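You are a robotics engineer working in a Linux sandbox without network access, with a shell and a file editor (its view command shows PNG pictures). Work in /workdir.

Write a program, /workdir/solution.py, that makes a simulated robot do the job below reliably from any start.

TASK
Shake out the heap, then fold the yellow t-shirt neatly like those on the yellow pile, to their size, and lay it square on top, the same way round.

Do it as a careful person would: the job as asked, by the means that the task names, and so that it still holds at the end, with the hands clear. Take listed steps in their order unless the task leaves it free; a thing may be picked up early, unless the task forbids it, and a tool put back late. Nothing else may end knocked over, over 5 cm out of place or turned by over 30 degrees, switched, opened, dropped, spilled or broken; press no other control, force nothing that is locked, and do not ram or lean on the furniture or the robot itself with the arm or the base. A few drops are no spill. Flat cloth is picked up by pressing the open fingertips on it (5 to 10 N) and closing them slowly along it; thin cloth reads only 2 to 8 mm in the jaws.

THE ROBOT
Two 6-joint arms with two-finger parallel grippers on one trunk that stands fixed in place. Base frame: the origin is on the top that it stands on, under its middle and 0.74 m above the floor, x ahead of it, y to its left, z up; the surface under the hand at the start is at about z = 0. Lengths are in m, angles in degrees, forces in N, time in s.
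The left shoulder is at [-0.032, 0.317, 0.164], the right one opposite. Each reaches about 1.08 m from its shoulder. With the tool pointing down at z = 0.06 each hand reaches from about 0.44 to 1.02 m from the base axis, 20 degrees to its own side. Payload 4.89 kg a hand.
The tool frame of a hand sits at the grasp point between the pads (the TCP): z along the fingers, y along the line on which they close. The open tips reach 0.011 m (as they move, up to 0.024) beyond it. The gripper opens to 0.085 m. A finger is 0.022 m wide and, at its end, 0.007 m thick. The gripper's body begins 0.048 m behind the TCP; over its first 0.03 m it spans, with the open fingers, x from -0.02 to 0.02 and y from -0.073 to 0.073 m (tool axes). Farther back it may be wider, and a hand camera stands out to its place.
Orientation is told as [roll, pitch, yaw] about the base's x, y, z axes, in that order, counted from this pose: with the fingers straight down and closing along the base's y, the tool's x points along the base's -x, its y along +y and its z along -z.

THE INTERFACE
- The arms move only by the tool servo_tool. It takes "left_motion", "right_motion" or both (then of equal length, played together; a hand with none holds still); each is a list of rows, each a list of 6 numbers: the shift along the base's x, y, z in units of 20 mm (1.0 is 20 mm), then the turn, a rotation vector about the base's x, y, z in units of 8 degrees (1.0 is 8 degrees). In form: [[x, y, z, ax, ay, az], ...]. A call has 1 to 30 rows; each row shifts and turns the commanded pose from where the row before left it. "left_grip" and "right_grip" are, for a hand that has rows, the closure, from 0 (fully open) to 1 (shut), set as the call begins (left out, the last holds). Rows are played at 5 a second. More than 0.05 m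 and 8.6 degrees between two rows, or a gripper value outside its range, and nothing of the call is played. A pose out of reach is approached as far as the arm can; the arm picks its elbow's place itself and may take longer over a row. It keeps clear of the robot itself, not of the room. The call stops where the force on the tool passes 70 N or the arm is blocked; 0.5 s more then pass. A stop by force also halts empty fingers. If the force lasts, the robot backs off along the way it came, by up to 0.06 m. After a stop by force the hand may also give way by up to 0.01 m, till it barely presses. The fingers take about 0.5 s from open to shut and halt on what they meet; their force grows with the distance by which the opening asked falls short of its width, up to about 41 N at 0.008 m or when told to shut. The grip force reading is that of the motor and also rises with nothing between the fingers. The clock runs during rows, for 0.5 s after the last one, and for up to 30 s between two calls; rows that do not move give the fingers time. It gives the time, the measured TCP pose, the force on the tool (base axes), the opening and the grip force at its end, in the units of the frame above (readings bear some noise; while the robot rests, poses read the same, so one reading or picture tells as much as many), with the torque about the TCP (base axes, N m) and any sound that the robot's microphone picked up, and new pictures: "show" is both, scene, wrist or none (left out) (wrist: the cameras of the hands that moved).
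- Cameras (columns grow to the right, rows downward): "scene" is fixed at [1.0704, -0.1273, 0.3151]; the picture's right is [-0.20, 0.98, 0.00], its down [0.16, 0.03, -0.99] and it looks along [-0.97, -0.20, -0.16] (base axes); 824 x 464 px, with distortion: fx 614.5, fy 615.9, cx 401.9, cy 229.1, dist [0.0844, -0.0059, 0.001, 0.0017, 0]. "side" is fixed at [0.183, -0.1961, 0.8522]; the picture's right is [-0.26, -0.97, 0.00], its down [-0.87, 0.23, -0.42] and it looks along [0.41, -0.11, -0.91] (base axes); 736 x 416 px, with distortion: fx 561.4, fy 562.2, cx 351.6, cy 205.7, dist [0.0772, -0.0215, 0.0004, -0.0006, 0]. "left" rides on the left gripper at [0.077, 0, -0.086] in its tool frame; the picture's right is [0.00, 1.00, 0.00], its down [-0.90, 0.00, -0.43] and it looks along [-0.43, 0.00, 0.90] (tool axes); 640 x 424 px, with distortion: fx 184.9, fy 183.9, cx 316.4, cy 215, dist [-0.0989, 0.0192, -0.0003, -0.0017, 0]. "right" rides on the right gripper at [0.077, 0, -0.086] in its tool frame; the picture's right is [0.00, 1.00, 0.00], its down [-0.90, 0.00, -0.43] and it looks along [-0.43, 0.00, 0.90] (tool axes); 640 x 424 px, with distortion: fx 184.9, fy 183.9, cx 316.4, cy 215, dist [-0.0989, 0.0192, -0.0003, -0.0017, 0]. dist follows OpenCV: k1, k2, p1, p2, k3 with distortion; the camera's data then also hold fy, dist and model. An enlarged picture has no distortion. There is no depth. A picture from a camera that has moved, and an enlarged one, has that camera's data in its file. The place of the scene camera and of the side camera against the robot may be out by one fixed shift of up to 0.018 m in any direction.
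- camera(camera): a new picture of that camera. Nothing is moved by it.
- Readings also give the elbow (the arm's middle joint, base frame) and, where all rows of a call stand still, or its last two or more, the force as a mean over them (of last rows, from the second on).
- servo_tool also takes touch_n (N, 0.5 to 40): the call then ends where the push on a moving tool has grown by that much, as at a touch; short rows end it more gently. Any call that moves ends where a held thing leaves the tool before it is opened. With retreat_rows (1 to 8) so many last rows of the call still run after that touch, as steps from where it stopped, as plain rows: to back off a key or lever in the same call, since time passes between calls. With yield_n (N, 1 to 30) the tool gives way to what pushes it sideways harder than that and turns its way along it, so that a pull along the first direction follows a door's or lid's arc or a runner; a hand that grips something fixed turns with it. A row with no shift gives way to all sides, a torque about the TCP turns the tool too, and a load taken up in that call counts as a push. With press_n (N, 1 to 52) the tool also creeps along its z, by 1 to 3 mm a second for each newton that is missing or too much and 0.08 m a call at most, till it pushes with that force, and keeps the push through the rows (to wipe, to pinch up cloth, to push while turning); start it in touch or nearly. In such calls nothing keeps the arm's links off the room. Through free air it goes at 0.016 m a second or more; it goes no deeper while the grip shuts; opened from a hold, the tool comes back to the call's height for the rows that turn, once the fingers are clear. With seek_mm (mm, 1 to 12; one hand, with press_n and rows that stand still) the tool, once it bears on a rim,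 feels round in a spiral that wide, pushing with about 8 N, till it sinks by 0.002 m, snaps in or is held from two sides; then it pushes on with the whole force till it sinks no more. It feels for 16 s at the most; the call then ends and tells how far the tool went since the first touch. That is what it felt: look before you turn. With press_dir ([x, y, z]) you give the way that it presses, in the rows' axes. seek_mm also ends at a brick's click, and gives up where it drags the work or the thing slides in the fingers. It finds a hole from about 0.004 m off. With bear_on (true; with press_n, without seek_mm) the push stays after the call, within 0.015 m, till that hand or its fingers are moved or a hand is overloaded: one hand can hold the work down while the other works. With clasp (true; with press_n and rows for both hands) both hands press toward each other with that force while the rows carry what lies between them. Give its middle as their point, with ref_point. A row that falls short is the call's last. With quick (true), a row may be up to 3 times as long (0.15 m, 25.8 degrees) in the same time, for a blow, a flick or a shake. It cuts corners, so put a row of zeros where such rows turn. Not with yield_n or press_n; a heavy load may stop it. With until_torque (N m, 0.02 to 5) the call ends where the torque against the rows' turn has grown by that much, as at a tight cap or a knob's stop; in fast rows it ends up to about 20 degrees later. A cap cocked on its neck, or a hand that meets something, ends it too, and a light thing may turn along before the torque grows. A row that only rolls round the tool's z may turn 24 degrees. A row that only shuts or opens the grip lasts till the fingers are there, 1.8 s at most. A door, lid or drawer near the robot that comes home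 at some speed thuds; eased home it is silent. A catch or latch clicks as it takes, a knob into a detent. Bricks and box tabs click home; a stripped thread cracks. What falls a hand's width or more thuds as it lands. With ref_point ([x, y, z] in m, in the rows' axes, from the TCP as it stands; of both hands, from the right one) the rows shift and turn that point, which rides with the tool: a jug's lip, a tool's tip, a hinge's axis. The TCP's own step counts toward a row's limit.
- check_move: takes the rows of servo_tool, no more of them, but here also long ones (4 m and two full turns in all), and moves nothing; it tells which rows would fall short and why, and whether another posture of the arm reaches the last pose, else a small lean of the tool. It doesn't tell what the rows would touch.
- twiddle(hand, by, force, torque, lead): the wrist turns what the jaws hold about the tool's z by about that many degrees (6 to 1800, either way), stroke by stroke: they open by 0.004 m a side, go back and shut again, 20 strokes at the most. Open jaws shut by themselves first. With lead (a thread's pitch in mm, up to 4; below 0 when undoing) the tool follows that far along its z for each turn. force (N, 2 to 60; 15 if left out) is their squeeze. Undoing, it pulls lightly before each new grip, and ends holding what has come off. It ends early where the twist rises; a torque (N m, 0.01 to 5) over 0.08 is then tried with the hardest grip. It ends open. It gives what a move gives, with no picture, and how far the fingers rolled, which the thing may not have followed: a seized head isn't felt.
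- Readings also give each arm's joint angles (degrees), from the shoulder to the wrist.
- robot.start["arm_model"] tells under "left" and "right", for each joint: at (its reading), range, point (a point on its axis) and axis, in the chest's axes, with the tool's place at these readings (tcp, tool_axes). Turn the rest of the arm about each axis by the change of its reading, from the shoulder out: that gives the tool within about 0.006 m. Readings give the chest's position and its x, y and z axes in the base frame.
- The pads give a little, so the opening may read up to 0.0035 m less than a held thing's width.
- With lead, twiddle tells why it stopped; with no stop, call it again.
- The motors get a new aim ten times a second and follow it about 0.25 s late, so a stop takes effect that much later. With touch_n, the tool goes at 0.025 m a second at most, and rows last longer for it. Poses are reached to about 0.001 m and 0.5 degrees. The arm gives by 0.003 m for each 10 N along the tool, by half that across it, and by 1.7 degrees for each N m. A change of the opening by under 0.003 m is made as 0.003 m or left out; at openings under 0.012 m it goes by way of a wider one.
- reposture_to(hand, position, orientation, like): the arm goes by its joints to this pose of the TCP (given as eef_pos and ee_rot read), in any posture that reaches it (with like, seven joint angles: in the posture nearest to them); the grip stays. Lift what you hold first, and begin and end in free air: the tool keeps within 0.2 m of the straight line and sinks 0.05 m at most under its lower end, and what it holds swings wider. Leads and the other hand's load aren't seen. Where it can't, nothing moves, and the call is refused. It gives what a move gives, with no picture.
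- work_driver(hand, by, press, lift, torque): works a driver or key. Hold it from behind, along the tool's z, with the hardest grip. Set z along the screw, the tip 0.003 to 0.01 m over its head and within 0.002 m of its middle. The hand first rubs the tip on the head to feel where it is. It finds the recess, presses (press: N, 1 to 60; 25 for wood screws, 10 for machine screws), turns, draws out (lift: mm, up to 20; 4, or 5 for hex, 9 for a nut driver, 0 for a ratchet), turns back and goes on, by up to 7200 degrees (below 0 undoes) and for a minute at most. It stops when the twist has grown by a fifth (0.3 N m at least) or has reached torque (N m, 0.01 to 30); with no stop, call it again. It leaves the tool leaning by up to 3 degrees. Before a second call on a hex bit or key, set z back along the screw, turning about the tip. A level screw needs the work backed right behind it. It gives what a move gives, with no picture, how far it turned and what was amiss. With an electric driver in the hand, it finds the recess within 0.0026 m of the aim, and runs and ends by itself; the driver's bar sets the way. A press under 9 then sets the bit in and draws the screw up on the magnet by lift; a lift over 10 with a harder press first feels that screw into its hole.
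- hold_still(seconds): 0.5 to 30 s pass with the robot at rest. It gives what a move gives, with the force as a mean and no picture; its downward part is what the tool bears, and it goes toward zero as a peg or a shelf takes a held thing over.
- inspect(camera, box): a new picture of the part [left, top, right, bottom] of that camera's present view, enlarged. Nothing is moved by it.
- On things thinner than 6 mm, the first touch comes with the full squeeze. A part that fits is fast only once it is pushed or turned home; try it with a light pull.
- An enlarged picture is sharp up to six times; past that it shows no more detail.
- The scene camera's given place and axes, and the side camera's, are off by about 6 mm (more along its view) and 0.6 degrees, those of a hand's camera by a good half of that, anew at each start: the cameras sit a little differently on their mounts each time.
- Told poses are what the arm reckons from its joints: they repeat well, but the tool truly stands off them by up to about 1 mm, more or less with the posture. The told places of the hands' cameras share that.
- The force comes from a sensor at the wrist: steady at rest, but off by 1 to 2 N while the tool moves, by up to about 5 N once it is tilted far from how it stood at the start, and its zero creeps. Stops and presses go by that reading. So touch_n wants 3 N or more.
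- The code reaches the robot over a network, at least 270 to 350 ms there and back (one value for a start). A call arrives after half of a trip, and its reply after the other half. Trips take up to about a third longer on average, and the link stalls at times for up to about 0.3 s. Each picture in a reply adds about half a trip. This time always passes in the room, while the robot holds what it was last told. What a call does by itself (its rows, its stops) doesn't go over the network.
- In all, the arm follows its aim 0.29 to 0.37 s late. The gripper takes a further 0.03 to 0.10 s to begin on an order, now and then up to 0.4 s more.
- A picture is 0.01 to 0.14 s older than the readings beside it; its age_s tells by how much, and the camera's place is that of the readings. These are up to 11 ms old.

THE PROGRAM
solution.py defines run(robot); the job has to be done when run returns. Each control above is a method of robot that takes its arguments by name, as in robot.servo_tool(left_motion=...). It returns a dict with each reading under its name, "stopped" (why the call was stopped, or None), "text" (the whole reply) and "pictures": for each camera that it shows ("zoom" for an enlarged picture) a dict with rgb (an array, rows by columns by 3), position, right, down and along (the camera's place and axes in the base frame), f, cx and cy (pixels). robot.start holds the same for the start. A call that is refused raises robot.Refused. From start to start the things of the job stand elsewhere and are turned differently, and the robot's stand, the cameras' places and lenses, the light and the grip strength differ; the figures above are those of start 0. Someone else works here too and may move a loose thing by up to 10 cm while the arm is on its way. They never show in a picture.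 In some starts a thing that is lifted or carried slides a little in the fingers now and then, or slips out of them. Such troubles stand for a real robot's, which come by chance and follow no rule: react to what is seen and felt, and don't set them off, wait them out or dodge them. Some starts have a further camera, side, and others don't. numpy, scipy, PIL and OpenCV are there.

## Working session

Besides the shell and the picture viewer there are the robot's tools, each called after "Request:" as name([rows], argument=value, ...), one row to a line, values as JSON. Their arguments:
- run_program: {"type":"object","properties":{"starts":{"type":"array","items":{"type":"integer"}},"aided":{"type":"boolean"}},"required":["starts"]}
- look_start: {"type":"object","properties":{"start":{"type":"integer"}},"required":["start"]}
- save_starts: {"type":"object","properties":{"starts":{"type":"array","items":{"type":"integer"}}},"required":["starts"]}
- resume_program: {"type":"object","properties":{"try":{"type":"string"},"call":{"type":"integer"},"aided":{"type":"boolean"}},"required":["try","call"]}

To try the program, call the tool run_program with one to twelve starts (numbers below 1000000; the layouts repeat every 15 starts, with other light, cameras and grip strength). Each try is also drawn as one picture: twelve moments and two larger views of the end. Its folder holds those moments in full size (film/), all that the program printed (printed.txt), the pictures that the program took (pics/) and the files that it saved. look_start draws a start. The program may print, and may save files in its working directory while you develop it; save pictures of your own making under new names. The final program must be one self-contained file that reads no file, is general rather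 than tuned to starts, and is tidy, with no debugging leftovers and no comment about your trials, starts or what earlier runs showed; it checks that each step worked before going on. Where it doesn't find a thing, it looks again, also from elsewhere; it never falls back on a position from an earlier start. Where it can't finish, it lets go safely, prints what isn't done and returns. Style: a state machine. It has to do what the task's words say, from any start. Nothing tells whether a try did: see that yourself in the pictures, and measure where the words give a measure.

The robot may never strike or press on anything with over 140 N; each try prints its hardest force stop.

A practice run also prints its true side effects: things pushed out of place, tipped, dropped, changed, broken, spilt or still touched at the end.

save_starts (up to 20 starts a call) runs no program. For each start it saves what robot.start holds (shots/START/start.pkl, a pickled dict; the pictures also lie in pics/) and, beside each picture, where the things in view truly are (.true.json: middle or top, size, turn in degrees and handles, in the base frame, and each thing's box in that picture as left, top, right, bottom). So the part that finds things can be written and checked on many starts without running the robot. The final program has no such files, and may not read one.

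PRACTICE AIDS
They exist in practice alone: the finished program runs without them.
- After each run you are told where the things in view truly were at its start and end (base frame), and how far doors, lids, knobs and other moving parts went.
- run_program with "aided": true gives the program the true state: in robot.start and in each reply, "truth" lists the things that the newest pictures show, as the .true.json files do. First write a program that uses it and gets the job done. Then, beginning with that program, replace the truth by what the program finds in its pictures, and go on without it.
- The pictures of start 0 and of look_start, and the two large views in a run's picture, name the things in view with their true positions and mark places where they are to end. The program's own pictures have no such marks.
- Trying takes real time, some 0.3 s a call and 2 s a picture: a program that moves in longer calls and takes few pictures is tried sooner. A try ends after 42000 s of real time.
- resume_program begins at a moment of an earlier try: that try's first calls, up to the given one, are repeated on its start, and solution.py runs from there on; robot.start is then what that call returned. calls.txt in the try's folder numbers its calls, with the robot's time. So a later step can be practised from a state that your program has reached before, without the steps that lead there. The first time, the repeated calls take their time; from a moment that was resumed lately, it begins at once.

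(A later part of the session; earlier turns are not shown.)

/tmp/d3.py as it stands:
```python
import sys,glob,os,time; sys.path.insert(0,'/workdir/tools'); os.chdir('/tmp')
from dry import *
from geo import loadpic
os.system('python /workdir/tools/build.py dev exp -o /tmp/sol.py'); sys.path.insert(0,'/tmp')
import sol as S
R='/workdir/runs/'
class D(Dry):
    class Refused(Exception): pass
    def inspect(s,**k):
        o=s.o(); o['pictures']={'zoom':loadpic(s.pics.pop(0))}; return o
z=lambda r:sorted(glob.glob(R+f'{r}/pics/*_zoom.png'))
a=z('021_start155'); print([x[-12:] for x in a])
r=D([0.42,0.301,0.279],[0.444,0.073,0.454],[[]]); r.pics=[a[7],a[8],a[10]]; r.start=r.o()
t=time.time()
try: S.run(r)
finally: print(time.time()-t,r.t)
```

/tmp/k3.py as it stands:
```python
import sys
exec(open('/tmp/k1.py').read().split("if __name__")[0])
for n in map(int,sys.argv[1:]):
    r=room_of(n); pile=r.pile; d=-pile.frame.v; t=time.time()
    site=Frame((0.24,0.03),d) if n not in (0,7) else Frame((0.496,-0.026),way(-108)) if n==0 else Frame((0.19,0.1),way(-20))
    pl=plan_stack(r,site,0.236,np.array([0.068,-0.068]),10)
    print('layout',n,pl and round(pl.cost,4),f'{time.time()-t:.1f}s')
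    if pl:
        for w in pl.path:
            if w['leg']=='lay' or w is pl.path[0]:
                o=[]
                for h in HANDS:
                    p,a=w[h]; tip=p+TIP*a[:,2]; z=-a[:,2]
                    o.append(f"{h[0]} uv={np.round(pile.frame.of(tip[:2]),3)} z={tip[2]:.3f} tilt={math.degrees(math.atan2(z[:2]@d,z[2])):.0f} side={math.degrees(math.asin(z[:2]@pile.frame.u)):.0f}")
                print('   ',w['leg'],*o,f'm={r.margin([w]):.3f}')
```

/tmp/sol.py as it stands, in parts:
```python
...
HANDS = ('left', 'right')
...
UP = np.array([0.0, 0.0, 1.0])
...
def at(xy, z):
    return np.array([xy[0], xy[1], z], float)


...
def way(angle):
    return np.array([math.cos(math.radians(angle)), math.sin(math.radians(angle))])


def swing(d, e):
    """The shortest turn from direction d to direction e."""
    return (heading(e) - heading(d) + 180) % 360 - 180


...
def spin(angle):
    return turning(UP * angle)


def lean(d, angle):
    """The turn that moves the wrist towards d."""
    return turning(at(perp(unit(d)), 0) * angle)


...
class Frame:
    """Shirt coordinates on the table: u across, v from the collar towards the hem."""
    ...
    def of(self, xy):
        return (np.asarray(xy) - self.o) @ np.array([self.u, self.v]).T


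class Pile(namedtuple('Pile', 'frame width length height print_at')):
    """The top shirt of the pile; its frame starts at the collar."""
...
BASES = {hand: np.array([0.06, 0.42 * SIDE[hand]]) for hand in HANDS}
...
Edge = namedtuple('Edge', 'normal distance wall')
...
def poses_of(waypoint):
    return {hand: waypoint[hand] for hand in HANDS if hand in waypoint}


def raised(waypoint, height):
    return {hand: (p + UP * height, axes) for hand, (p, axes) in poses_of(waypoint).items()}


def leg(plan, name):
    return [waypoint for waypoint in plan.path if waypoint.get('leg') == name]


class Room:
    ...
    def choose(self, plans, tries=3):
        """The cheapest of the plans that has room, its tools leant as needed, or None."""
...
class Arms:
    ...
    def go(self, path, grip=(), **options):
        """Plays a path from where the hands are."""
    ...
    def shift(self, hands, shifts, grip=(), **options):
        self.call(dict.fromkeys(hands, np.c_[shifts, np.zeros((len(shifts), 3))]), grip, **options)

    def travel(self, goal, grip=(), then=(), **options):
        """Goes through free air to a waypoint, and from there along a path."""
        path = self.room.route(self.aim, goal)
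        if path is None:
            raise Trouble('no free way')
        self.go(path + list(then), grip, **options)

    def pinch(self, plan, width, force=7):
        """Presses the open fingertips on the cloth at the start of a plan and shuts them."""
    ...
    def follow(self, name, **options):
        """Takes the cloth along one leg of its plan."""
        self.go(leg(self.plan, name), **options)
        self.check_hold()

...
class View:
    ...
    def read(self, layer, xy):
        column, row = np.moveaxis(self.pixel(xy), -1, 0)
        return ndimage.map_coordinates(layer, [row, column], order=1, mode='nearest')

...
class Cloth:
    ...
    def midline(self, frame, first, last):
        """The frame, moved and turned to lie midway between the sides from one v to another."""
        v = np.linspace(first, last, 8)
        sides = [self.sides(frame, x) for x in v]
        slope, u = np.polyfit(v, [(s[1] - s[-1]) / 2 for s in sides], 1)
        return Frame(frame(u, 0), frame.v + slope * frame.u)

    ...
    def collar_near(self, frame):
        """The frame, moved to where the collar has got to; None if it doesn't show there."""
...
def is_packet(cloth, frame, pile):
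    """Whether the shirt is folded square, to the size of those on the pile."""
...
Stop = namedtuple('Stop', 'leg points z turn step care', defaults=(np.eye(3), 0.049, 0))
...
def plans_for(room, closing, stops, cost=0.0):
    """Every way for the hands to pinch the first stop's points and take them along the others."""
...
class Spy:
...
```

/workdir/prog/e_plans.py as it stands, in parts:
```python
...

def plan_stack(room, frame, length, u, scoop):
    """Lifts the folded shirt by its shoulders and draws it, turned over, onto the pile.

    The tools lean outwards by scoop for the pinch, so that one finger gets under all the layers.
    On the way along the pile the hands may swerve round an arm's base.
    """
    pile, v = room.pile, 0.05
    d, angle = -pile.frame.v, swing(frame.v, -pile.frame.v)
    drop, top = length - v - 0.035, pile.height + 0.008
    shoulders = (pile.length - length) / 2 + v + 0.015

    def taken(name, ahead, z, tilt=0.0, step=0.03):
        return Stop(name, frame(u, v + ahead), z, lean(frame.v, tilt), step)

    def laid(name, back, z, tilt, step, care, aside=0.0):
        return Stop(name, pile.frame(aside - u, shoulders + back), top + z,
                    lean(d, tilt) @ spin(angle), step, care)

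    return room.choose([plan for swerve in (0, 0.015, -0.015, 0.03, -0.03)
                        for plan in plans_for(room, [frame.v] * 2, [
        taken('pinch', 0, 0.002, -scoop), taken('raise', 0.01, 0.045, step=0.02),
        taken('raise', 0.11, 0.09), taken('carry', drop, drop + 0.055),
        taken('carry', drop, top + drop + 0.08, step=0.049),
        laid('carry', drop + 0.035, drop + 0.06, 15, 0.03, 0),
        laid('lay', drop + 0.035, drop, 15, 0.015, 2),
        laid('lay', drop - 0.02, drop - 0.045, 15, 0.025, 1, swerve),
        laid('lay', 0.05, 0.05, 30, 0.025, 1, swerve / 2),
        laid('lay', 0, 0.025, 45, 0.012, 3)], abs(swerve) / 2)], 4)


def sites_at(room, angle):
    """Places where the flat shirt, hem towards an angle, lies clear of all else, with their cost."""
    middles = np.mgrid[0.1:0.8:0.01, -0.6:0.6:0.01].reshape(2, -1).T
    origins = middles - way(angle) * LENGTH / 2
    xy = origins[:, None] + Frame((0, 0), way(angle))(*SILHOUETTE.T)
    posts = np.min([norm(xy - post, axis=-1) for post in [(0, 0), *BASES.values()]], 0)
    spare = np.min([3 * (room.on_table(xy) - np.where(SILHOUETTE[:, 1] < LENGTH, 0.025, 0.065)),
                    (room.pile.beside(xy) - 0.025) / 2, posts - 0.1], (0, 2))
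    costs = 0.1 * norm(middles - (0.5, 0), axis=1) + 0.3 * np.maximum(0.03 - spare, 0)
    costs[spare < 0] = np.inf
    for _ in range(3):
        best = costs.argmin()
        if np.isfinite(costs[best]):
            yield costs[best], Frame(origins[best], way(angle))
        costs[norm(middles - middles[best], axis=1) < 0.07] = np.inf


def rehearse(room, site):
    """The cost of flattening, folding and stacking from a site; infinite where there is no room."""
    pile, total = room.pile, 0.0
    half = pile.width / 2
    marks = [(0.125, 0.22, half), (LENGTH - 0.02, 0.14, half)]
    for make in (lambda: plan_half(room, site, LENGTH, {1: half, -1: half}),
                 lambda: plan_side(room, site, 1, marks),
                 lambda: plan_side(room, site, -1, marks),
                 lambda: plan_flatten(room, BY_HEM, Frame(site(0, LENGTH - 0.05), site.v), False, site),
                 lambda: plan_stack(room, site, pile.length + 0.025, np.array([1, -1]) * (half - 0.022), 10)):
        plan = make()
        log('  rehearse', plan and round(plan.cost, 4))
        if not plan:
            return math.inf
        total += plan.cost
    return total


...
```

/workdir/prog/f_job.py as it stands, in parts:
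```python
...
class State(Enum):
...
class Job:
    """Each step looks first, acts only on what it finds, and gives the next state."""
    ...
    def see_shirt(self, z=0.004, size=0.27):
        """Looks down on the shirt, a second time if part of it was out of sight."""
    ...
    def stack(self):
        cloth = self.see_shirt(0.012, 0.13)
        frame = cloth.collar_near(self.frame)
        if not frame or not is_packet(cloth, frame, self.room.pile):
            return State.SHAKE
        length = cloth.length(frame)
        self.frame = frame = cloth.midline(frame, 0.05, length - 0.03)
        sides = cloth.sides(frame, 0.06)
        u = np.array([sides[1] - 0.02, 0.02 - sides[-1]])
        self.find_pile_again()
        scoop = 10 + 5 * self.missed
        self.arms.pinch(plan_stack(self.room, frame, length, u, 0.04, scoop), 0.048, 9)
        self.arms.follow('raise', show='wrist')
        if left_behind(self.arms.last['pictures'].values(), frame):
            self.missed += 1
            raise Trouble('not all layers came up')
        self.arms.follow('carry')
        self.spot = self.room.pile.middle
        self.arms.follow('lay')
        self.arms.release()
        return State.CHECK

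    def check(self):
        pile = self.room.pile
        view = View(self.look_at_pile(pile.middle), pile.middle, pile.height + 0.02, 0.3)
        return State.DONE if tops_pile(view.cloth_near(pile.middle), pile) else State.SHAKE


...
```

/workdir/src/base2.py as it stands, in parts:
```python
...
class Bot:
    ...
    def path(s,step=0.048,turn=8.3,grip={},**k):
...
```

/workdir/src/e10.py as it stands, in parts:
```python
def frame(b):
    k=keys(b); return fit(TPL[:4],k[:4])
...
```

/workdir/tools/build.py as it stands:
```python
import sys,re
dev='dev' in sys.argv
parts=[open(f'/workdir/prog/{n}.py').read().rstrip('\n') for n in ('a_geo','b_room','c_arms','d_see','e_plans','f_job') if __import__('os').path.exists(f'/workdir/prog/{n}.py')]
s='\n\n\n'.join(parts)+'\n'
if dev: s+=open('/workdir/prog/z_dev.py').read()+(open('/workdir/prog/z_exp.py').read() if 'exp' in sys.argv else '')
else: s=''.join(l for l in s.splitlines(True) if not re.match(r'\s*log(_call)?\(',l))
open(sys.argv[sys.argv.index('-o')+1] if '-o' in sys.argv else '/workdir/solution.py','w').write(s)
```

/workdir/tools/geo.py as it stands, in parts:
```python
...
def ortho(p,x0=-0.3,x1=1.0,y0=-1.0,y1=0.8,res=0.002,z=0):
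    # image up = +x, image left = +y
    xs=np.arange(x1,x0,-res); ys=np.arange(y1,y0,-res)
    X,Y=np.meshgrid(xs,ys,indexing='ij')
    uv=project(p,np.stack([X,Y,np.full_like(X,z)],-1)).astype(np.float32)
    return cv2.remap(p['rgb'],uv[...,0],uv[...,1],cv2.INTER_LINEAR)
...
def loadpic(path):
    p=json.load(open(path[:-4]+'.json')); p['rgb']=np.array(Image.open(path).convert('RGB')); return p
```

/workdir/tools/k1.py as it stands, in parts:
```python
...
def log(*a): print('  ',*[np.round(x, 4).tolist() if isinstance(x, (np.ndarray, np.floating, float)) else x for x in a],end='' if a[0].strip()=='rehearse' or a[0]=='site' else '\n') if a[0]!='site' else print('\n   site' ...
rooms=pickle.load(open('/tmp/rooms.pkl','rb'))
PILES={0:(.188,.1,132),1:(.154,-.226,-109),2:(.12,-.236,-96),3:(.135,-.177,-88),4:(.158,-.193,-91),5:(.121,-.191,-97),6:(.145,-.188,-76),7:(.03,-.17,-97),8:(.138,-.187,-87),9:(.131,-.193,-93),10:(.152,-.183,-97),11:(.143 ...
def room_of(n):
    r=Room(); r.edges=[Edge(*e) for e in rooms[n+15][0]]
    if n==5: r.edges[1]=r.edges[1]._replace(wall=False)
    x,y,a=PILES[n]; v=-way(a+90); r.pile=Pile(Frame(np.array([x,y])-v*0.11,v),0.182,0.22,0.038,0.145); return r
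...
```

```bash
cd /workdir && cat > /tmp/k5.py <<'EOF'
import sys
exec(open('/tmp/k1.py').read().split("if __name__")[0])
PILES[7]=(.009,-.172,-103)
def ps(room, frame, length, u, scoop, swerve, first, high):
    pile, v = room.pile, 0.05
    d, angle = -pile.frame.v, swing(frame.v, -pile.frame.v)
    drop, top = length - v - 0.035, pile.height + 0.008
    shoulders = (pile.length - length) / 2 + v + 0.015
    def taken(name, ahead, z, tilt=0.0, step=0.03):
        return Stop(name, frame(u, v + ahead), z, lean(frame.v, tilt), step)
    def laid(name, back, z, tilt, step, care, aside=0.0):
        return Stop(name, pile.frame(aside - u, shoulders + back), top + z, lean(d, tilt) @ spin(angle), step, care)
    return room.choose(list(plans_for(room, [frame.v] * 2, [
        taken('pinch', 0, 0.002, -scoop), taken('raise', 0.01, 0.045, step=0.02),
        taken('raise', 0.11, 0.09), taken('carry', drop, drop + 0.055),
        taken('carry', drop, top + drop + 0.08, step=0.049),
        laid('carry', drop + 0.035, drop + 0.06, 15, 0.03, 0),
        laid('lay', drop + 0.035, drop, 15, 0.015, 2, first),
        laid('lay', drop - 0.02, drop - 0.045+high, 15, 0.025, 1, swerve),
        laid('lay', 0.05, 0.05+high, 30, 0.025, 1, swerve / 2),
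        laid('lay', 0, 0.025, 45, 0.012, 3)])), 1)
for n in map(int,sys.argv[1:]):
    r=room_of(n); pile=r.pile; d=-pile.frame.v; t=time.time()
    site=Frame((0.24,0.03),d) if n not in (0,7) else Frame((0.496,-0.026),way(-108)) if n==0 else Frame((0.19,0.1),way(-20))
    print('layout',n)
    for u in ((0.068,-0.068),(0.048,-0.072),(0.04,-0.075),(0.055,-0.055),(0.072,-0.048)):
        line=f'  {u}'
        for sw,first,high in ((0,0,0),(0.015,0,0),(0.03,0,0),(0.03,0.012,0),(0.045,0.012,0),(0.015,0,0.025),(0.03,0.012,0.025),(0,-0.015,0),(0.015,-0.02,0)):
            pl=ps(r,site,0.236,np.array(u),10,sw,first,high); line+=f' {pl.cost:.3f}' if pl else '   -  '
        print(line)
EOF
(python /tmp/k5.py 2 1 > /tmp/o1 &  python /tmp/k5.py 7 6 > /tmp/o2; wait; cat /tmp/o1 /tmp/o2)
```

```text
layout 2
  (0.068, -0.068)   -     -     -     -   0.054   -     -     -     -  
  (0.048, -0.072)   -   0.083 0.079 0.023 0.022 0.080 0.023 0.036 0.085
  (0.04, -0.075) 0.036 0.034 0.033 0.033 0.032 0.033   -   0.037 0.035
  (0.055, -0.055)   -   0.050 0.044 0.043 0.042 0.049 0.042   -   0.052
  (0.072, -0.048)   -     -     -     -     -     -     -     -     -  
layout 1
  (0.068, -0.068) 0.043 0.016 0.016 0.015 0.015 0.016 0.015 0.044 0.017
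  (0.048, -0.072) 0.021 0.021 0.016 0.015 0.012 0.017 0.014 0.021 0.021
  (0.04, -0.075) 0.022 0.019 0.017 0.017 0.015 0.017 0.017 0.022 0.019
  (0.055, -0.055) 0.033 0.031 0.031 0.031 0.029 0.031   -   0.033 0.033
  (0.072, -0.048)   -   0.024 0.022 0.021 0.020 0.024 0.021   -   0.026
layout 7
  (0.068, -0.068)   -   0.050   -     -     -     -   0.079   -   0.049
  (0.048, -0.072) 0.125 0.050 0.139 0.141   -   0.123 0.047 0.116   -  
  (0.04, -0.075) 0.058 0.135 0.057 0.058   -   0.055 0.057 0.119 0.125
  (0.055, -0.055) 0.114 0.115   -     -     -   0.110   -   0.114 0.115
  (0.072, -0.048)   -     -     -     -     -     -     -     -     -  
layout 6
  (0.068, -0.068) 0.036 0.072 0.031 0.067   -   0.033 0.067 0.038 0.082
  (0.048, -0.072) 0.024 0.022 0.022 0.021 0.020 0.022 0.021 0.094 0.094
  (0.04, -0.075) 0.028 0.027 0.025 0.026 0.024 0.083 0.025 0.027 0.037
  (0.055, -0.055) 0.041 0.038 0.038   -   0.039 0.036   -     -     -  
  (0.072, -0.048) 0.100 0.094 0.094 0.094 0.094 0.090 0.094 0.041   -  
```

```bash
cd /workdir && python - <<'EOF'
p='prog/e_plans.py'; s=open(p).read()
a=s.index("def plan_stack"); b=s.index("def sites_at")
s=s[:a]+'''def plan_stack(room, frame, length, sides, scoop):
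    """Lifts the folded shirt by its shoulders and draws it, turned over, onto the pile.

    The tools lean outwards by scoop for the pinch, so that one finger gets under all the layers.
    Where an arm's base is close to the pile, that side is pinched farther in and the hands swerve.
    """
    pile, v = room.pile, 0.05
    d, angle = -pile.frame.v, swing(frame.v, -pile.frame.v)
    drop, top = length - v - 0.035, pile.height + 0.008
    shoulders = (pile.length - length) / 2 + v + 0.015
    away = -np.sign(pile.frame.of(min(BASES.values(), key=pile.beside))[0])

    def plan(inset, swerve):
        u = np.array([side * (sides[side] - 0.02 - inset * (side == away)) for side in (1, -1)])

        def taken(name, ahead, z, tilt=0.0, step=0.03):
            return Stop(name, frame(u, v + ahead), z, lean(frame.v, tilt), step)

        def laid(name, back, z, tilt, step, care, aside):
            return Stop(name, pile.frame(away * aside - u, shoulders + back), top + z,
                        lean(d, tilt) @ spin(angle), step, care)

        first = max(swerve - 0.02, 0) / 2
        return room.choose(plans_for(room, [frame.v] * 2, [
            taken('pinch', 0, 0.002, -scoop), taken('raise', 0.01, 0.045, step=0.02),
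            taken('raise', 0.11, 0.09), taken('carry', drop, drop + 0.055),
            taken('carry', drop, top + drop + 0.08, step=0.049),
            laid('carry', drop + 0.035, drop + 0.06, 15, 0.03, 0, first),
            laid('lay', drop + 0.035, drop, 15, 0.015, 2, first),
            laid('lay', drop - 0.02, drop - 0.045, 15, 0.025, 1, swerve),
            laid('lay', 0.05, 0.05, 30, 0.025, 1, swerve / 2),
            laid('lay', 0, 0.025, 45, 0.012, 3, 0)], inset / 2 + swerve / 4), 1)

    plans = filter(None, itertools.starmap(plan, ((0, 0), (0, 0.015), (0.02, 0.02), (0.022, 0.04))))
    return min(plans, key=lambda found: found.cost, default=None)


'''+s[b:]
s=s.replace("plan_stack(room, site, pile.length + 0.025, np.array([1, -1]) * (half - 0.022), 10)","plan_stack(room, site, pile.length + 0.025, {1: half, -1: half}, 10)")
open(p,'w').write(s)
p='prog/f_job.py'; s=open(p).read()
s=s.replace("""        sides = cloth.sides(frame, 0.06)
        u = np.array([sides[1] - 0.02, 0.02 - sides[-1]])
""","""        sides = cloth.sides(frame, 0.07)
""").replace("plan_stack(self.room, frame, length, u, 0.04, scoop)","plan_stack(self.room, frame, length, sides, scoop)")
open(p,'w').write(s)
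EOF
sed -i 's/np.array(\[0.068,-0.068\]),10/{1:0.09,-1:0.09},10/' /tmp/k3.py; sed -i 's/7:(.03,-.17,-97)/7:(.009,-.172,-103)/' /tmp/k1.py; python /tmp/k3.py 5 1 2 6 7 0 | cut -c1-130
cat > prog/z_exp.py <<'EOF'


def stack(self):
    cloth = self.see_shirt(0.012, 0.13)
    frame = cloth.collar_near(self.frame)
    is_packet(cloth, frame, self.room.pile)
    length = cloth.length(frame)
    self.frame = frame = cloth.midline(frame, 0.05, length - 0.03)
    sides = cloth.sides(frame, 0.07)
    self.arms.pinch(plan_stack(self.room, frame, length, sides, 10), 0.048, 9)
    for name in ('raise', 'carry'):
        log(name)
        self.arms.follow(name, show='wrist')
    lay = leg(self.arms.plan, 'lay')
    for part in (lay[:1], lay[1:-1], lay[-1:]):
        self.arms.go(part, show='wrist')
    pile = self.room.pile
    d = at(-pile.frame.v, 0)
    ahead = {hand: (p + 0.05 * d + 0.008 * UP, axes) for hand, (p, axes) in self.arms.aim.items()}
    self.arms.go([{}, {}, {**ahead, 'step': 0.015}, raised(ahead, 0.04)], dict.fromkeys(HANDS, 0.032), show='wrist')
    self.arms.plan = None
    self.check()
    log('stroke')
    u = np.array([0.065, -0.065])
    plan = self.room.choose(plans_for(self.room, [pile.frame.v] * 2, [
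        Stop('touch', pile.frame(u, 0.06), pile.height + 0.03, lean(d, 15), 0.01, 1),
        Stop('stroke', pile.frame(u, 0.03), pile.height + 0.03, lean(d, 15), 0.01, 1)]))
    start = poses_of(plan.path[0])
    self.arms.travel(raised(start, 0.05), dict.fromkeys(HANDS, 0), [raised(start, 0.005)])
    self.arms.shift(HANDS, np.zeros((5, 3)), press_n=2.5, press_dir=[0, 0, -1])
    self.arms.shift(HANDS, np.tile(0.005 * d, (4, 1)), press_n=2.5, press_dir=[0, 0, -1])
    self.arms.shift(HANDS, np.tile(0.02 * UP, (3, 1)))
    self.check()
    return State.DONE


Job.stack = stack


def run(robot):
    job = Job(Spy(robot))
    job.room.edges = [Edge(way(a), d, w) for a, d, w in [(0, 0.744, True), (90, 0.544, False), (-180, 0.048, False), (-89, 0.952, True)]]
    job.room.pile = Pile(Frame(np.array([0.1143, -0.1871]) - way(173.8) * 0.213 / 2, way(173.8)), 0.177, 0.213, 0.0417, 0.1419)
    job.site = Frame((0.2353, 0.0292), way(2.875))
    job.frame = Frame((0.234, 0.015), way(4.5))
    job.spot, job.folds = np.array([0.45, 0.035]), 2
    job.run(State.FOLD_SIDES)
EOF
sed -i 's/r.pics=\[a\[7\],a\[8\],a\[10\]\]/r.pics=[a[7],a[8],a[10],a[10]]/' /tmp/d3.py; python /tmp/d3.py; cut -c1-200 /tmp/log.txt | tail -20; python tools/build.py dev exp
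```

```text
layout 5 0.0175 1.2s
    pinch l uv=[ 0.304 -0.031] z=0.002 tilt=-10 side=-0 r uv=[ 0.164 -0.031] z=0.002 tilt=-10 side=-0 m=0.031
    lay l uv=[0.07  0.243] z=0.197 tilt=0 side=-0 r uv=[-0.07   0.243] z=0.197 tilt=0 side=0 m=0.004
    lay l uv=[0.07  0.188] z=0.152 tilt=-0 side=15 r uv=[-0.07   0.188] z=0.152 tilt=-0 side=15 m=0.009
    lay l uv=[0.07  0.148] z=0.124 tilt=6 side=30 r uv=[-0.07   0.148] z=0.124 tilt=6 side=30 m=0.016
    lay l uv=[0.07  0.107] z=0.096 tilt=30 side=30 r uv=[-0.07   0.107] z=0.096 tilt=30 side=30 m=0.019
    lay l uv=[0.07  0.057] z=0.071 tilt=45 side=15 r uv=[-0.07   0.057] z=0.071 tilt=45 side=15 m=0.025
layout 1 0.0207 1.4s
    pinch l uv=[0.34  0.062] z=0.002 tilt=-10 side=0 r uv=[0.2   0.062] z=0.002 tilt=-10 side=0 m=0.032
    lay l uv=[0.07  0.243] z=0.197 tilt=-0 side=15 r uv=[-0.07   0.243] z=0.197 tilt=-0 side=15 m=0.021
    lay l uv=[0.085 0.188] z=0.152 tilt=-2 side=30 r uv=[-0.055  0.188] z=0.152 tilt=-2 side=30 m=0.015
    lay l uv=[0.081 0.148] z=0.124 tilt=6 side=30 r uv=[-0.059  0.148] z=0.124 tilt=6 side=30 m=0.008
    lay l uv=[0.077 0.107] z=0.096 tilt=13 side=30 r uv=[-0.062  0.107] z=0.096 tilt=13 side=30 m=0.010
    lay l uv=[0.07  0.057] z=0.071 tilt=45 side=15 r uv=[-0.07   0.057] z=0.071 tilt=45 side=15 m=0.016
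layout 2 0.0975 3.3s
    pinch l uv=[ 0.347 -0.032] z=0.002 tilt=-10 side=15 r uv=[ 0.229 -0.032] z=0.002 tilt=-10 side=-15 m=0.025
    lay l uv=[0.08  0.243] z=0.197 tilt=32 side=30 r uv=[-0.038  0.243] z=0.197 tilt=-0 side=15 m=0.021
    lay l uv=[0.11  0.188] z=0.152 tilt=-4 side=44 r uv=[-0.008  0.188] z=0.152 tilt=-0 side=15 m=0.002
    lay l uv=[0.1   0.148] z=0.124 tilt=4 side=44 r uv=[-0.018  0.148] z=0.124 tilt=-8 side=14 m=0.008
    lay l uv=[0.09  0.107] z=0.096 tilt=30 side=45 r uv=[-0.028  0.107] z=0.096 tilt=-3 side=28 m=0.028
    lay l uv=[0.07  0.057] z=0.071 tilt=45 side=45 r uv=[-0.048  0.057] z=0.071 tilt=30 side=15 m=0.010
layout 6 0.0362 1.6s
    pinch l uv=[ 0.259 -0.085] z=0.002 tilt=-10 side=-0 r uv=[ 0.119 -0.085] z=0.002 tilt=-10 side=-0 m=0.031
    lay l uv=[0.07  0.243] z=0.197 tilt=30 side=15 r uv=[-0.07   0.243] z=0.197 tilt=-2 side=30 m=0.009
    lay l uv=[0.07  0.188] z=0.152 tilt=15 side=30 r uv=[-0.07   0.188] z=0.152 tilt=15 side=30 m=0.002
    lay l uv=[0.07  0.148] z=0.124 tilt=23 side=15 r uv=[-0.07   0.148] z=0.124 tilt=23 side=15 m=0.011
    lay l uv=[0.07  0.107] z=0.096 tilt=30 side=-0 r uv=[-0.07   0.107] z=0.096 tilt=30 side=-0 m=0.019
    lay l uv=[0.07  0.057] z=0.071 tilt=45 side=0 r uv=[-0.07   0.057] z=0.071 tilt=45 side=-0 m=0.025
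layout 7 0.0831 2.9s
    pinch l uv=[ 0.369 -0.063] z=0.002 tilt=-10 side=1 r uv=[ 0.252 -0.049] z=0.002 tilt=-10 side=1 m=0.010
    lay l uv=[0.08  0.243] z=0.197 tilt=32 side=-30 r uv=[-0.038  0.243] z=0.197 tilt=15 side=-30 m=0.010
    lay l uv=[0.11  0.188] z=0.152 tilt=15 side=-30 r uv=[-0.008  0.188] z=0.152 tilt=-2 side=-30 m=0.003
    lay l uv=[0.1   0.148] z=0.124 tilt=7 side=-15 r uv=[-0.018  0.148] z=0.124 tilt=-8 side=-14 m=0.005
    lay l uv=[0.09  0.107] z=0.096 tilt=15 side=15 r uv=[-0.028  0.107] z=0.096 tilt=-1 side=14 m=0.007
    lay l uv=[0.07  0.057] z=0.071 tilt=45 side=45 r uv=[-0.048  0.057] z=0.071 tilt=28 side=30 m=0.015
layout 0 0.0194 1.6s
    pinch l uv=[0.264 0.176] z=0.002 tilt=-9 side=-5 r uv=[0.385 0.246] z=0.002 tilt=-16 side=8 m=0.039
    lay l uv=[-0.07   0.243] z=0.197 tilt=15 side=-0 r uv=[0.07  0.243] z=0.197 tilt=15 side=-0 m=0.033
    lay l uv=[-0.07   0.188] z=0.152 tilt=15 side=-0 r uv=[0.07  0.188] z=0.152 tilt=15 side=-0 m=0.032
    lay l uv=[-0.07   0.148] z=0.124 tilt=23 side=-0 r uv=[0.07  0.148] z=0.124 tilt=23 side=-0 m=0.033
    lay l uv=[-0.07   0.107] z=0.096 tilt=15 side=0 r uv=[0.07  0.107] z=0.096 tilt=15 side=0 m=0.032
    lay l uv=[-0.07   0.057] z=0.071 tilt=15 side=0 r uv=[0.07  0.057] z=0.071 tilt=15 side=0 m=0.021
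['005_zoom.png', '007_zoom.png', '018_zoom.png', '032_zoom.png', '046_zoom.png', '058_zoom.png', '068_zoom.png', '076_zoom.png', '085_zoom.png', '087_zoom.png', '097_zoom.png', '099_zoom.png', '112_zoom.png', '124_zoom.png', '126_zoom.png', '136_zoom.png']
The shirt is folded and lies on the pile.
2.4170050621032715 59.400000000000006
#10 t=25.0  l=[0.275,0.085,0.027] [10,0,-83] w=0.003 F=[0,0,6] r=[0.292,-0.05,0.027] [-10,0,97] w=0.003 F=[0,0,6]
raise
#11 t=27.5  l=[0.388,0.099,0.116] [0,0,-83] w=0.003 F=[0,0,0] r=[0.405,-0.036,0.116] [0,0,97] w=0.003 F=[0,0,0]
carry
#12 t=33.8  l=[0.003,-0.107,0.27] [-15,0,-96] w=0.003 F=[0,0,0] r=[-0.017,-0.241,0.271] [0,0,84] w=0.003 F=[0,0,0]
#13 t=35.7  l=[0.003,-0.107,0.21] [-15,0,-96] w=0.003 F=[0,0,0] r=[-0.017,-0.241,0.211] [0,0,84] w=0.003 F=[0,0,0]
#14 t=38.2  l=[0.128,-0.108,0.12] [-34,-26,-80] w=0.003 F=[0,0,0] r=[0.114,-0.243,0.12] [34,26,100] w=0.003 F=[0,0,0]
#15 t=40.5  l=[0.184,-0.12,0.093] [-46,-11,-85] w=0.003 F=[0,0,0] r=[0.169,-0.255,0.093] [46,11,95] w=0.003 F=[0,0,0]
#16 t=43.0  l=[0.233,-0.125,0.141] [-46,-11,-85] w=0.032 F=[0,0,0] r=[0.219,-0.261,0.141] [46,11,95] w=0.032 F=[0,0,0]
#17 t=46.5  l=[0.5,-0.1,0.282] [0,0,0] w=0.032 F=[0,0,0] r=[0.124,-0.187,0.366] [0,0,0] w=0.085 F=[0,0,0]
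#18 inspect
   check [-0.0097, -0.0246, 0.0071, -0.002] -0.0063 0.1288 0.1419 0.8944 1.2683
stroke
#19 t=50.2  l=[0.174,-0.122,0.101] [-16,-14,-92] w=0.003 F=[0,0,0] r=[0.16,-0.251,0.101] [16,14,88] w=0.003 F=[0,0,0]
#20 t=52.3  l=[0.174,-0.122,0.101] [-16,-14,-92] w=0.003 F=[0,0,0] r=[0.16,-0.251,0.101] [16,14,88] w=0.003 F=[0,0,0]
#21 t=54.2  l=[0.194,-0.124,0.101] [-16,-14,-92] w=0.003 F=[0,0,0] r=[0.18,-0.253,0.101] [16,14,88] w=0.003 F=[0,0,0]
#22 t=55.9  l=[0.194,-0.124,0.161] [-16,-14,-92] w=0.003 F=[0,0,0] r=[0.18,-0.253,0.161] [16,14,88] w=0.003 F=[0,0,0]
#23 t=59.4  l=[0.5,-0.1,0.28] [0,0,0] w=0.003 F=[0,0,0] r=[0.124,-0.187,0.364] [0,0,0] w=0.085 F=[0,0,0]
#24 inspect
   check [-0.0097, -0.0246, 0.0071, -0.002] -0.0063 0.1288 0.1419 0.8944 1.2683
```

Request:
resume_program(try="021_start155", call=54, aided=true)

```text
start 155: the program ran to its end; ended at 211 s after 25 calls; force stops 0; side effects: none; picture: runs/023_start155/film.png
truly, at the start (base frame, m): yellow t-shirt middle [0.409, 0.423, 0.032], its own corners (two of the hem, then the upper outer ends) [[0.413, 0.344, 0.001], [0.405, 0.416, 0.001], [0.507, 0.473, 0.001], [0.332, 0.368, 0.001]], the middle of its top edge [0.431, 0.507, 0.005], 21% lying open; light switch rocker middle [0.736, 0.7, 0.453], turned to 7.0 degrees (shut -7.0, open 7.0)
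truly, at the end (base frame, m): yellow t-shirt middle [0.1, -0.189, 0.055], its own corners (two of the hem, then the upper outer ends) [[0.198, -0.164, 0.049], [0.187, -0.223, 0.055], [0.113, -0.147, 0.061], [0.107, -0.181, 0.052]], the middle of its top edge [0.202, -0.201, 0.043], 25% lying open; folded yellow t-shirt middle [0.121, -0.191, 0.031], turned -97.0 degrees; folded yellow t-shirt middle [0.131, -0.195, 0.01], turned -100.0 degrees
truly, parts that move: light switch rocker turns from -7 (shut) to 7 (open) degrees: 7 at the start, 7 to 7 on the way, 7 at the end
The shirt is folded and lies on the pile.
```

```bash
cd /workdir; grep -v "folded yellow" runs/023_start155/log.txt | sed -n '/== STACK/,$p' | cut -c1-330 | sed "s/   TRUTH {'name': 'yellow t-shirt',/   /"; cat > tools/m9.py <<'EOF'
import sys,glob;sys.path.insert(0,'tools')
from geo import *
# usage: m9.py run cx cy n: the last n zooms, drawn over the pile, the packet first
d=sys.argv[1]; c=np.array([float(sys.argv[2]),float(sys.argv[3])]); n=int(sys.argv[4])
z=sorted(glob.glob(f'runs/{d}/pics/*_zoom.png'))
ims=[ortho(loadpic(z[-n-1]),0.2,0.53,-0.12,0.19,0.0007,0.02)[:450,:430]]+[ortho(loadpic(f),c[0]-0.16,c[0]+0.17,c[1]-0.15,c[1]+0.16,0.0007,0.06)[:450,:430] for f in z[-n:]]
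Image.fromarray(np.hstack(ims)).save('/tmp/m.png')
EOF
python tools/m9.py 023_start155 0.115 -0.187 2
```

```text
== STACK 159.2
   'centre': [0.372,0.032,0.013],'corners': [[0.249,0.096,0.004],[0.268,-0.068,0.008],[0.477,-0.045,0.013],[0.454,0.126,0.021]],'top_z': 0.037,'own_corners': [[0.281,0.042,0.022],[0.288,-0.013,0.014],[0.345,0.071,0.008],[0.375,0.035,0.026]],'lies_open': 0.27,'neck': [0.253,0.008,0.002]}
#8 t=164.9  l=[0.33,0.029,0.452] [0,0,0] w=0.0853 F=[0,0,-1] r=[0.418,-0.1,0.279] [0,0,0] w=0.032 F=[0,0,0]
#9 inspect
   'centre': [0.372,0.032,0.013],'corners': [[0.249,0.096,0.004],[0.268,-0.068,0.008],[0.477,-0.045,0.013],[0.454,0.126,0.021]],'top_z': 0.037,'own_corners': [[0.281,0.042,0.022],[0.288,-0.013,0.014],[0.345,0.071,0.008],[0.375,0.035,0.026]],'lies_open': 0.27,'neck': [0.253,0.008,0.002]}
   collar 0.002 [0.0124, 0.0092] 2.2914
   packet 0.2387 [0.175, 0.182, 0.182, 0.182, 0.179] 0.9206
   'centre': [0.372,0.032,0.012],'corners': [[0.252,0.096,0.001],[0.247,-0.046,0.001],[0.476,-0.045,0.014],[0.453,0.126,0.021]],'top_z': 0.037,'own_corners': [[0.282,0.043,0.015],[0.288,-0.013,0.012],[0.345,0.071,0.008],[0.374,0.036,0.026]],'lies_open': 0.27,'neck': [0.254,0.008,0.002]}
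#10 t=171.1  l=[0.274,0.086,0.026] [10,0,-82] w=0.0491 F=[0,1,10] r=[0.294,-0.052,0.027] [-10,0,98] w=0.0489 F=[-2,0,10]
   'centre': [0.36,0.029,0.012],'corners': [[0.276,0.106,0.017],[0.269,-0.05,0.002],[0.461,-0.051,0.014],[0.442,0.122,0.022]],'top_z': 0.037,'own_corners': [[0.275,0.046,0.028],[0.285,-0.016,0.025],[0.332,0.068,0.008],[0.36,0.032,0.024]],'lies_open': 0.24,'neck': [0.268,0.011,0.005]}
#11 t=173.3  l=[0.276,0.085,0.03] [11,0,-82] w=0.0088 F=[2,0,11] r=[0.295,-0.051,0.029] [-11,0,99] w=0.0083 F=[2,2,10]
raise
   'centre': [0.418,0.037,0.036],'corners': [[0.365,0.109,0.026],[0.377,-0.036,0.09],[0.504,-0.038,0.014],[0.47,0.129,0.015]],'top_z': 0.112,'own_corners': [[0.395,0.062,0.108],[0.398,0.003,0.107],[0.377,0.071,0.034],[0.409,0.038,0.025]],'lies_open': 0.15,'neck': [0.379,0.027,0.083]}
#12 t=175.6  l=[0.386,0.103,0.112] [0,0,-82] w=0.0075 F=[1,-2,0] r=[0.407,-0.037,0.113] [0,0,99] w=0.0081 F=[-1,2,0]
carry
   'centre': [-0.014,-0.174,0.185],'corners': [[-0.036,-0.098,0.172],[-0.033,-0.261,0.261],[0.034,-0.255,0.115],[0.014,-0.098,0.103]],'top_z': 0.283,'own_corners': [[-0.012,-0.147,0.278],[-0.023,-0.203,0.279],[-0.031,-0.133,0.203],[0.0,-0.171,0.183]],'lies_open': 0.08,'neck': [-0.041,-0.175,0.259]
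#13 t=182.0  l=[-0.008,-0.105,0.284] [-15,0,-96] w=0.0075 F=[0,-1,-1] r=[-0.022,-0.244,0.285] [15,0,84] w=0.0075 F=[0,1,0]
   'centre': [-0.016,-0.177,0.126],'corners': [[-0.041,-0.101,0.116],[-0.038,-0.256,0.203],[0.009,-0.269,0.048],[-0.008,-0.083,0.204]],'top_z': 0.222,'own_corners': [[-0.002,-0.143,0.222],[-0.022,-0.202,0.213],[-0.031,-0.135,0.145],[0.003,-0.17,0.126]],'lies_open': 0.08,'neck': [-0.04,-0.174,0.201
#14 t=184.4  l=[-0.006,-0.099,0.224] [-16,-14,-92] w=0.0075 F=[-1,-2,-1] r=[-0.021,-0.238,0.225] [16,15,88] w=0.0075 F=[0,2,0]
   'centre': [0.062,-0.187,0.064],'corners': [[-0.02,-0.105,0.031],[-0.017,-0.271,0.045],[0.111,-0.278,0.094],[0.128,-0.097,0.093]],'top_z': 0.116,'own_corners': [[0.141,-0.153,0.116],[0.117,-0.216,0.101],[0.071,-0.146,0.072],[0.08,-0.176,0.047]],'lies_open': 0.19,'neck': [0.1,-0.19,0.107]}
#15 t=187.4  l=[0.137,-0.108,0.116] [-34,-26,-80] w=0.0073 F=[-2,-2,-2] r=[0.122,-0.248,0.116] [34,26,100] w=0.0073 F=[1,3,0]
   'centre': [0.097,-0.19,0.059],'corners': [[0.012,-0.278,0.056],[0.165,-0.278,0.083],[0.18,-0.103,0.072],[0.009,-0.101,0.051]],'top_z': 0.096,'own_corners': [[0.192,-0.162,0.08],[0.175,-0.22,0.077],[0.112,-0.148,0.062],[0.107,-0.181,0.052]],'lies_open': 0.23,'neck': [0.152,-0.196,0.085]}
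#16 t=190.0  l=[0.192,-0.12,0.09] [-46,-10,-86] w=0.0068 F=[-3,0,-2] r=[0.177,-0.26,0.09] [46,11,95] w=0.0073 F=[0,1,0]
   'centre': [0.099,-0.189,0.056],'corners': [[0.007,-0.102,0.06],[0.01,-0.277,0.056],[0.19,-0.276,0.063],[0.194,-0.101,0.05]],'top_z': 0.081,'own_corners': [[0.198,-0.163,0.05],[0.187,-0.223,0.056],[0.112,-0.147,0.061],[0.107,-0.181,0.052]],'lies_open': 0.25,'neck': [0.204,-0.2,0.047]}
#17 t=192.9  l=[0.241,-0.125,0.138] [-46,-10,-86] w=0.0317 F=[-2,1,-1] r=[0.226,-0.265,0.138] [46,11,95] w=0.032 F=[0,0,-1]
   'centre': [0.099,-0.189,0.056],'corners': [[0.007,-0.102,0.06],[0.01,-0.277,0.056],[0.19,-0.276,0.063],[0.194,-0.101,0.05]],'top_z': 0.081,'own_corners': [[0.198,-0.163,0.05],[0.187,-0.223,0.056],[0.112,-0.147,0.061],[0.107,-0.181,0.052]],'lies_open': 0.25,'neck': [0.204,-0.2,0.047]}
#18 t=196.6  l=[0.499,-0.1,0.277] [0,0,0] w=0.0317 F=[0,0,0] r=[0.123,-0.188,0.362] [0,0,0] w=0.0853 F=[0,0,0]
#19 inspect
   'centre': [0.099,-0.189,0.056],'corners': [[0.007,-0.102,0.06],[0.01,-0.277,0.056],[0.19,-0.276,0.063],[0.194,-0.101,0.05]],'top_z': 0.081,'own_corners': [[0.198,-0.163,0.05],[0.187,-0.223,0.056],[0.112,-0.147,0.061],[0.107,-0.181,0.052]],'lies_open': 0.25,'neck': [0.204,-0.2,0.047]}
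   check [-0.0082, 0.0083, 0.0028, 0.0119] -0.0051 0.1503 0.1419 0.9239 0.9633
stroke
   'centre': [0.099,-0.189,0.056],'corners': [[0.007,-0.102,0.06],[0.01,-0.277,0.056],[0.19,-0.276,0.063],[0.194,-0.101,0.05]],'top_z': 0.081,'own_corners': [[0.198,-0.163,0.05],[0.187,-0.223,0.056],[0.112,-0.147,0.061],[0.107,-0.181,0.052]],'lies_open': 0.25,'neck': [0.204,-0.2,0.047]}
#20 t=201.6  l=[0.173,-0.122,0.098] [-16,-14,-92] w=0.0 F=[0,0,-1] r=[0.159,-0.252,0.098] [16,15,88] w=0.0 F=[0,0,0]
   'centre': [0.099,-0.189,0.056],'corners': [[0.007,-0.102,0.06],[0.01,-0.277,0.056],[0.19,-0.276,0.063],[0.194,-0.101,0.05]],'top_z': 0.081,'own_corners': [[0.198,-0.163,0.05],[0.187,-0.223,0.056],[0.112,-0.147,0.061],[0.107,-0.181,0.052]],'lies_open': 0.25,'neck': [0.204,-0.2,0.047]}
#21 t=203.5  l=[0.173,-0.122,0.092] [-16,-14,-92] w=0.0 F=[-1,0,-1] r=[0.159,-0.252,0.095] [16,15,88] w=0.0 F=[0,1,1]
   'centre': [0.1,-0.189,0.055],'corners': [[0.007,-0.102,0.061],[0.011,-0.277,0.057],[0.202,-0.269,0.072],[0.194,-0.1,0.048]],'top_z': 0.077,'own_corners': [[0.198,-0.164,0.05],[0.187,-0.223,0.055],[0.114,-0.147,0.061],[0.107,-0.181,0.052]],'lies_open': 0.25,'neck': [0.202,-0.201,0.043]}
#22 t=205.2  l=[0.193,-0.124,0.088] [-16,-14,-92] w=0.0 F=[-1,-1,-1] r=[0.179,-0.254,0.093] [16,15,88] w=0.0 F=[0,1,0]
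   'centre': [0.1,-0.189,0.055],'corners': [[0.007,-0.102,0.061],[0.01,-0.277,0.056],[0.2,-0.269,0.074],[0.194,-0.1,0.049]],'top_z': 0.077,'own_corners': [[0.198,-0.164,0.049],[0.187,-0.223,0.055],[0.113,-0.147,0.061],[0.107,-0.181,0.052]],'lies_open': 0.25,'neck': [0.202,-0.201,0.043]}
#23 t=206.8  l=[0.193,-0.124,0.148] [-16,-14,-92] w=0.0 F=[-1,0,-1] r=[0.179,-0.254,0.152] [16,14,88] w=0.0 F=[1,0,0]
   'centre': [0.1,-0.189,0.055],'corners': [[0.007,-0.102,0.061],[0.01,-0.277,0.056],[0.2,-0.269,0.074],[0.194,-0.1,0.049]],'top_z': 0.077,'own_corners': [[0.198,-0.164,0.049],[0.187,-0.223,0.055],[0.113,-0.147,0.061],[0.107,-0.181,0.052]],'lies_open': 0.25,'neck': [0.202,-0.201,0.043]}
#24 t=210.3  l=[0.5,-0.1,0.279] [0,0,0] w=0.0 F=[0,0,-1] r=[0.124,-0.186,0.364] [0,0,0] w=0.0853 F=[-1,0,0]
#25 inspect
   'centre': [0.1,-0.189,0.055],'corners': [[0.007,-0.102,0.061],[0.01,-0.277,0.056],[0.2,-0.269,0.074],[0.194,-0.1,0.049]],'top_z': 0.077,'own_corners': [[0.198,-0.164,0.049],[0.187,-0.223,0.055],[0.113,-0.147,0.061],[0.107,-0.181,0.052]],'lies_open': 0.25,'neck': [0.202,-0.201,0.043]}
   check [-0.008, 0.0083, 0.0028, 0.0115] -0.0043 0.1462 0.1419 0.9278 1.0717
```

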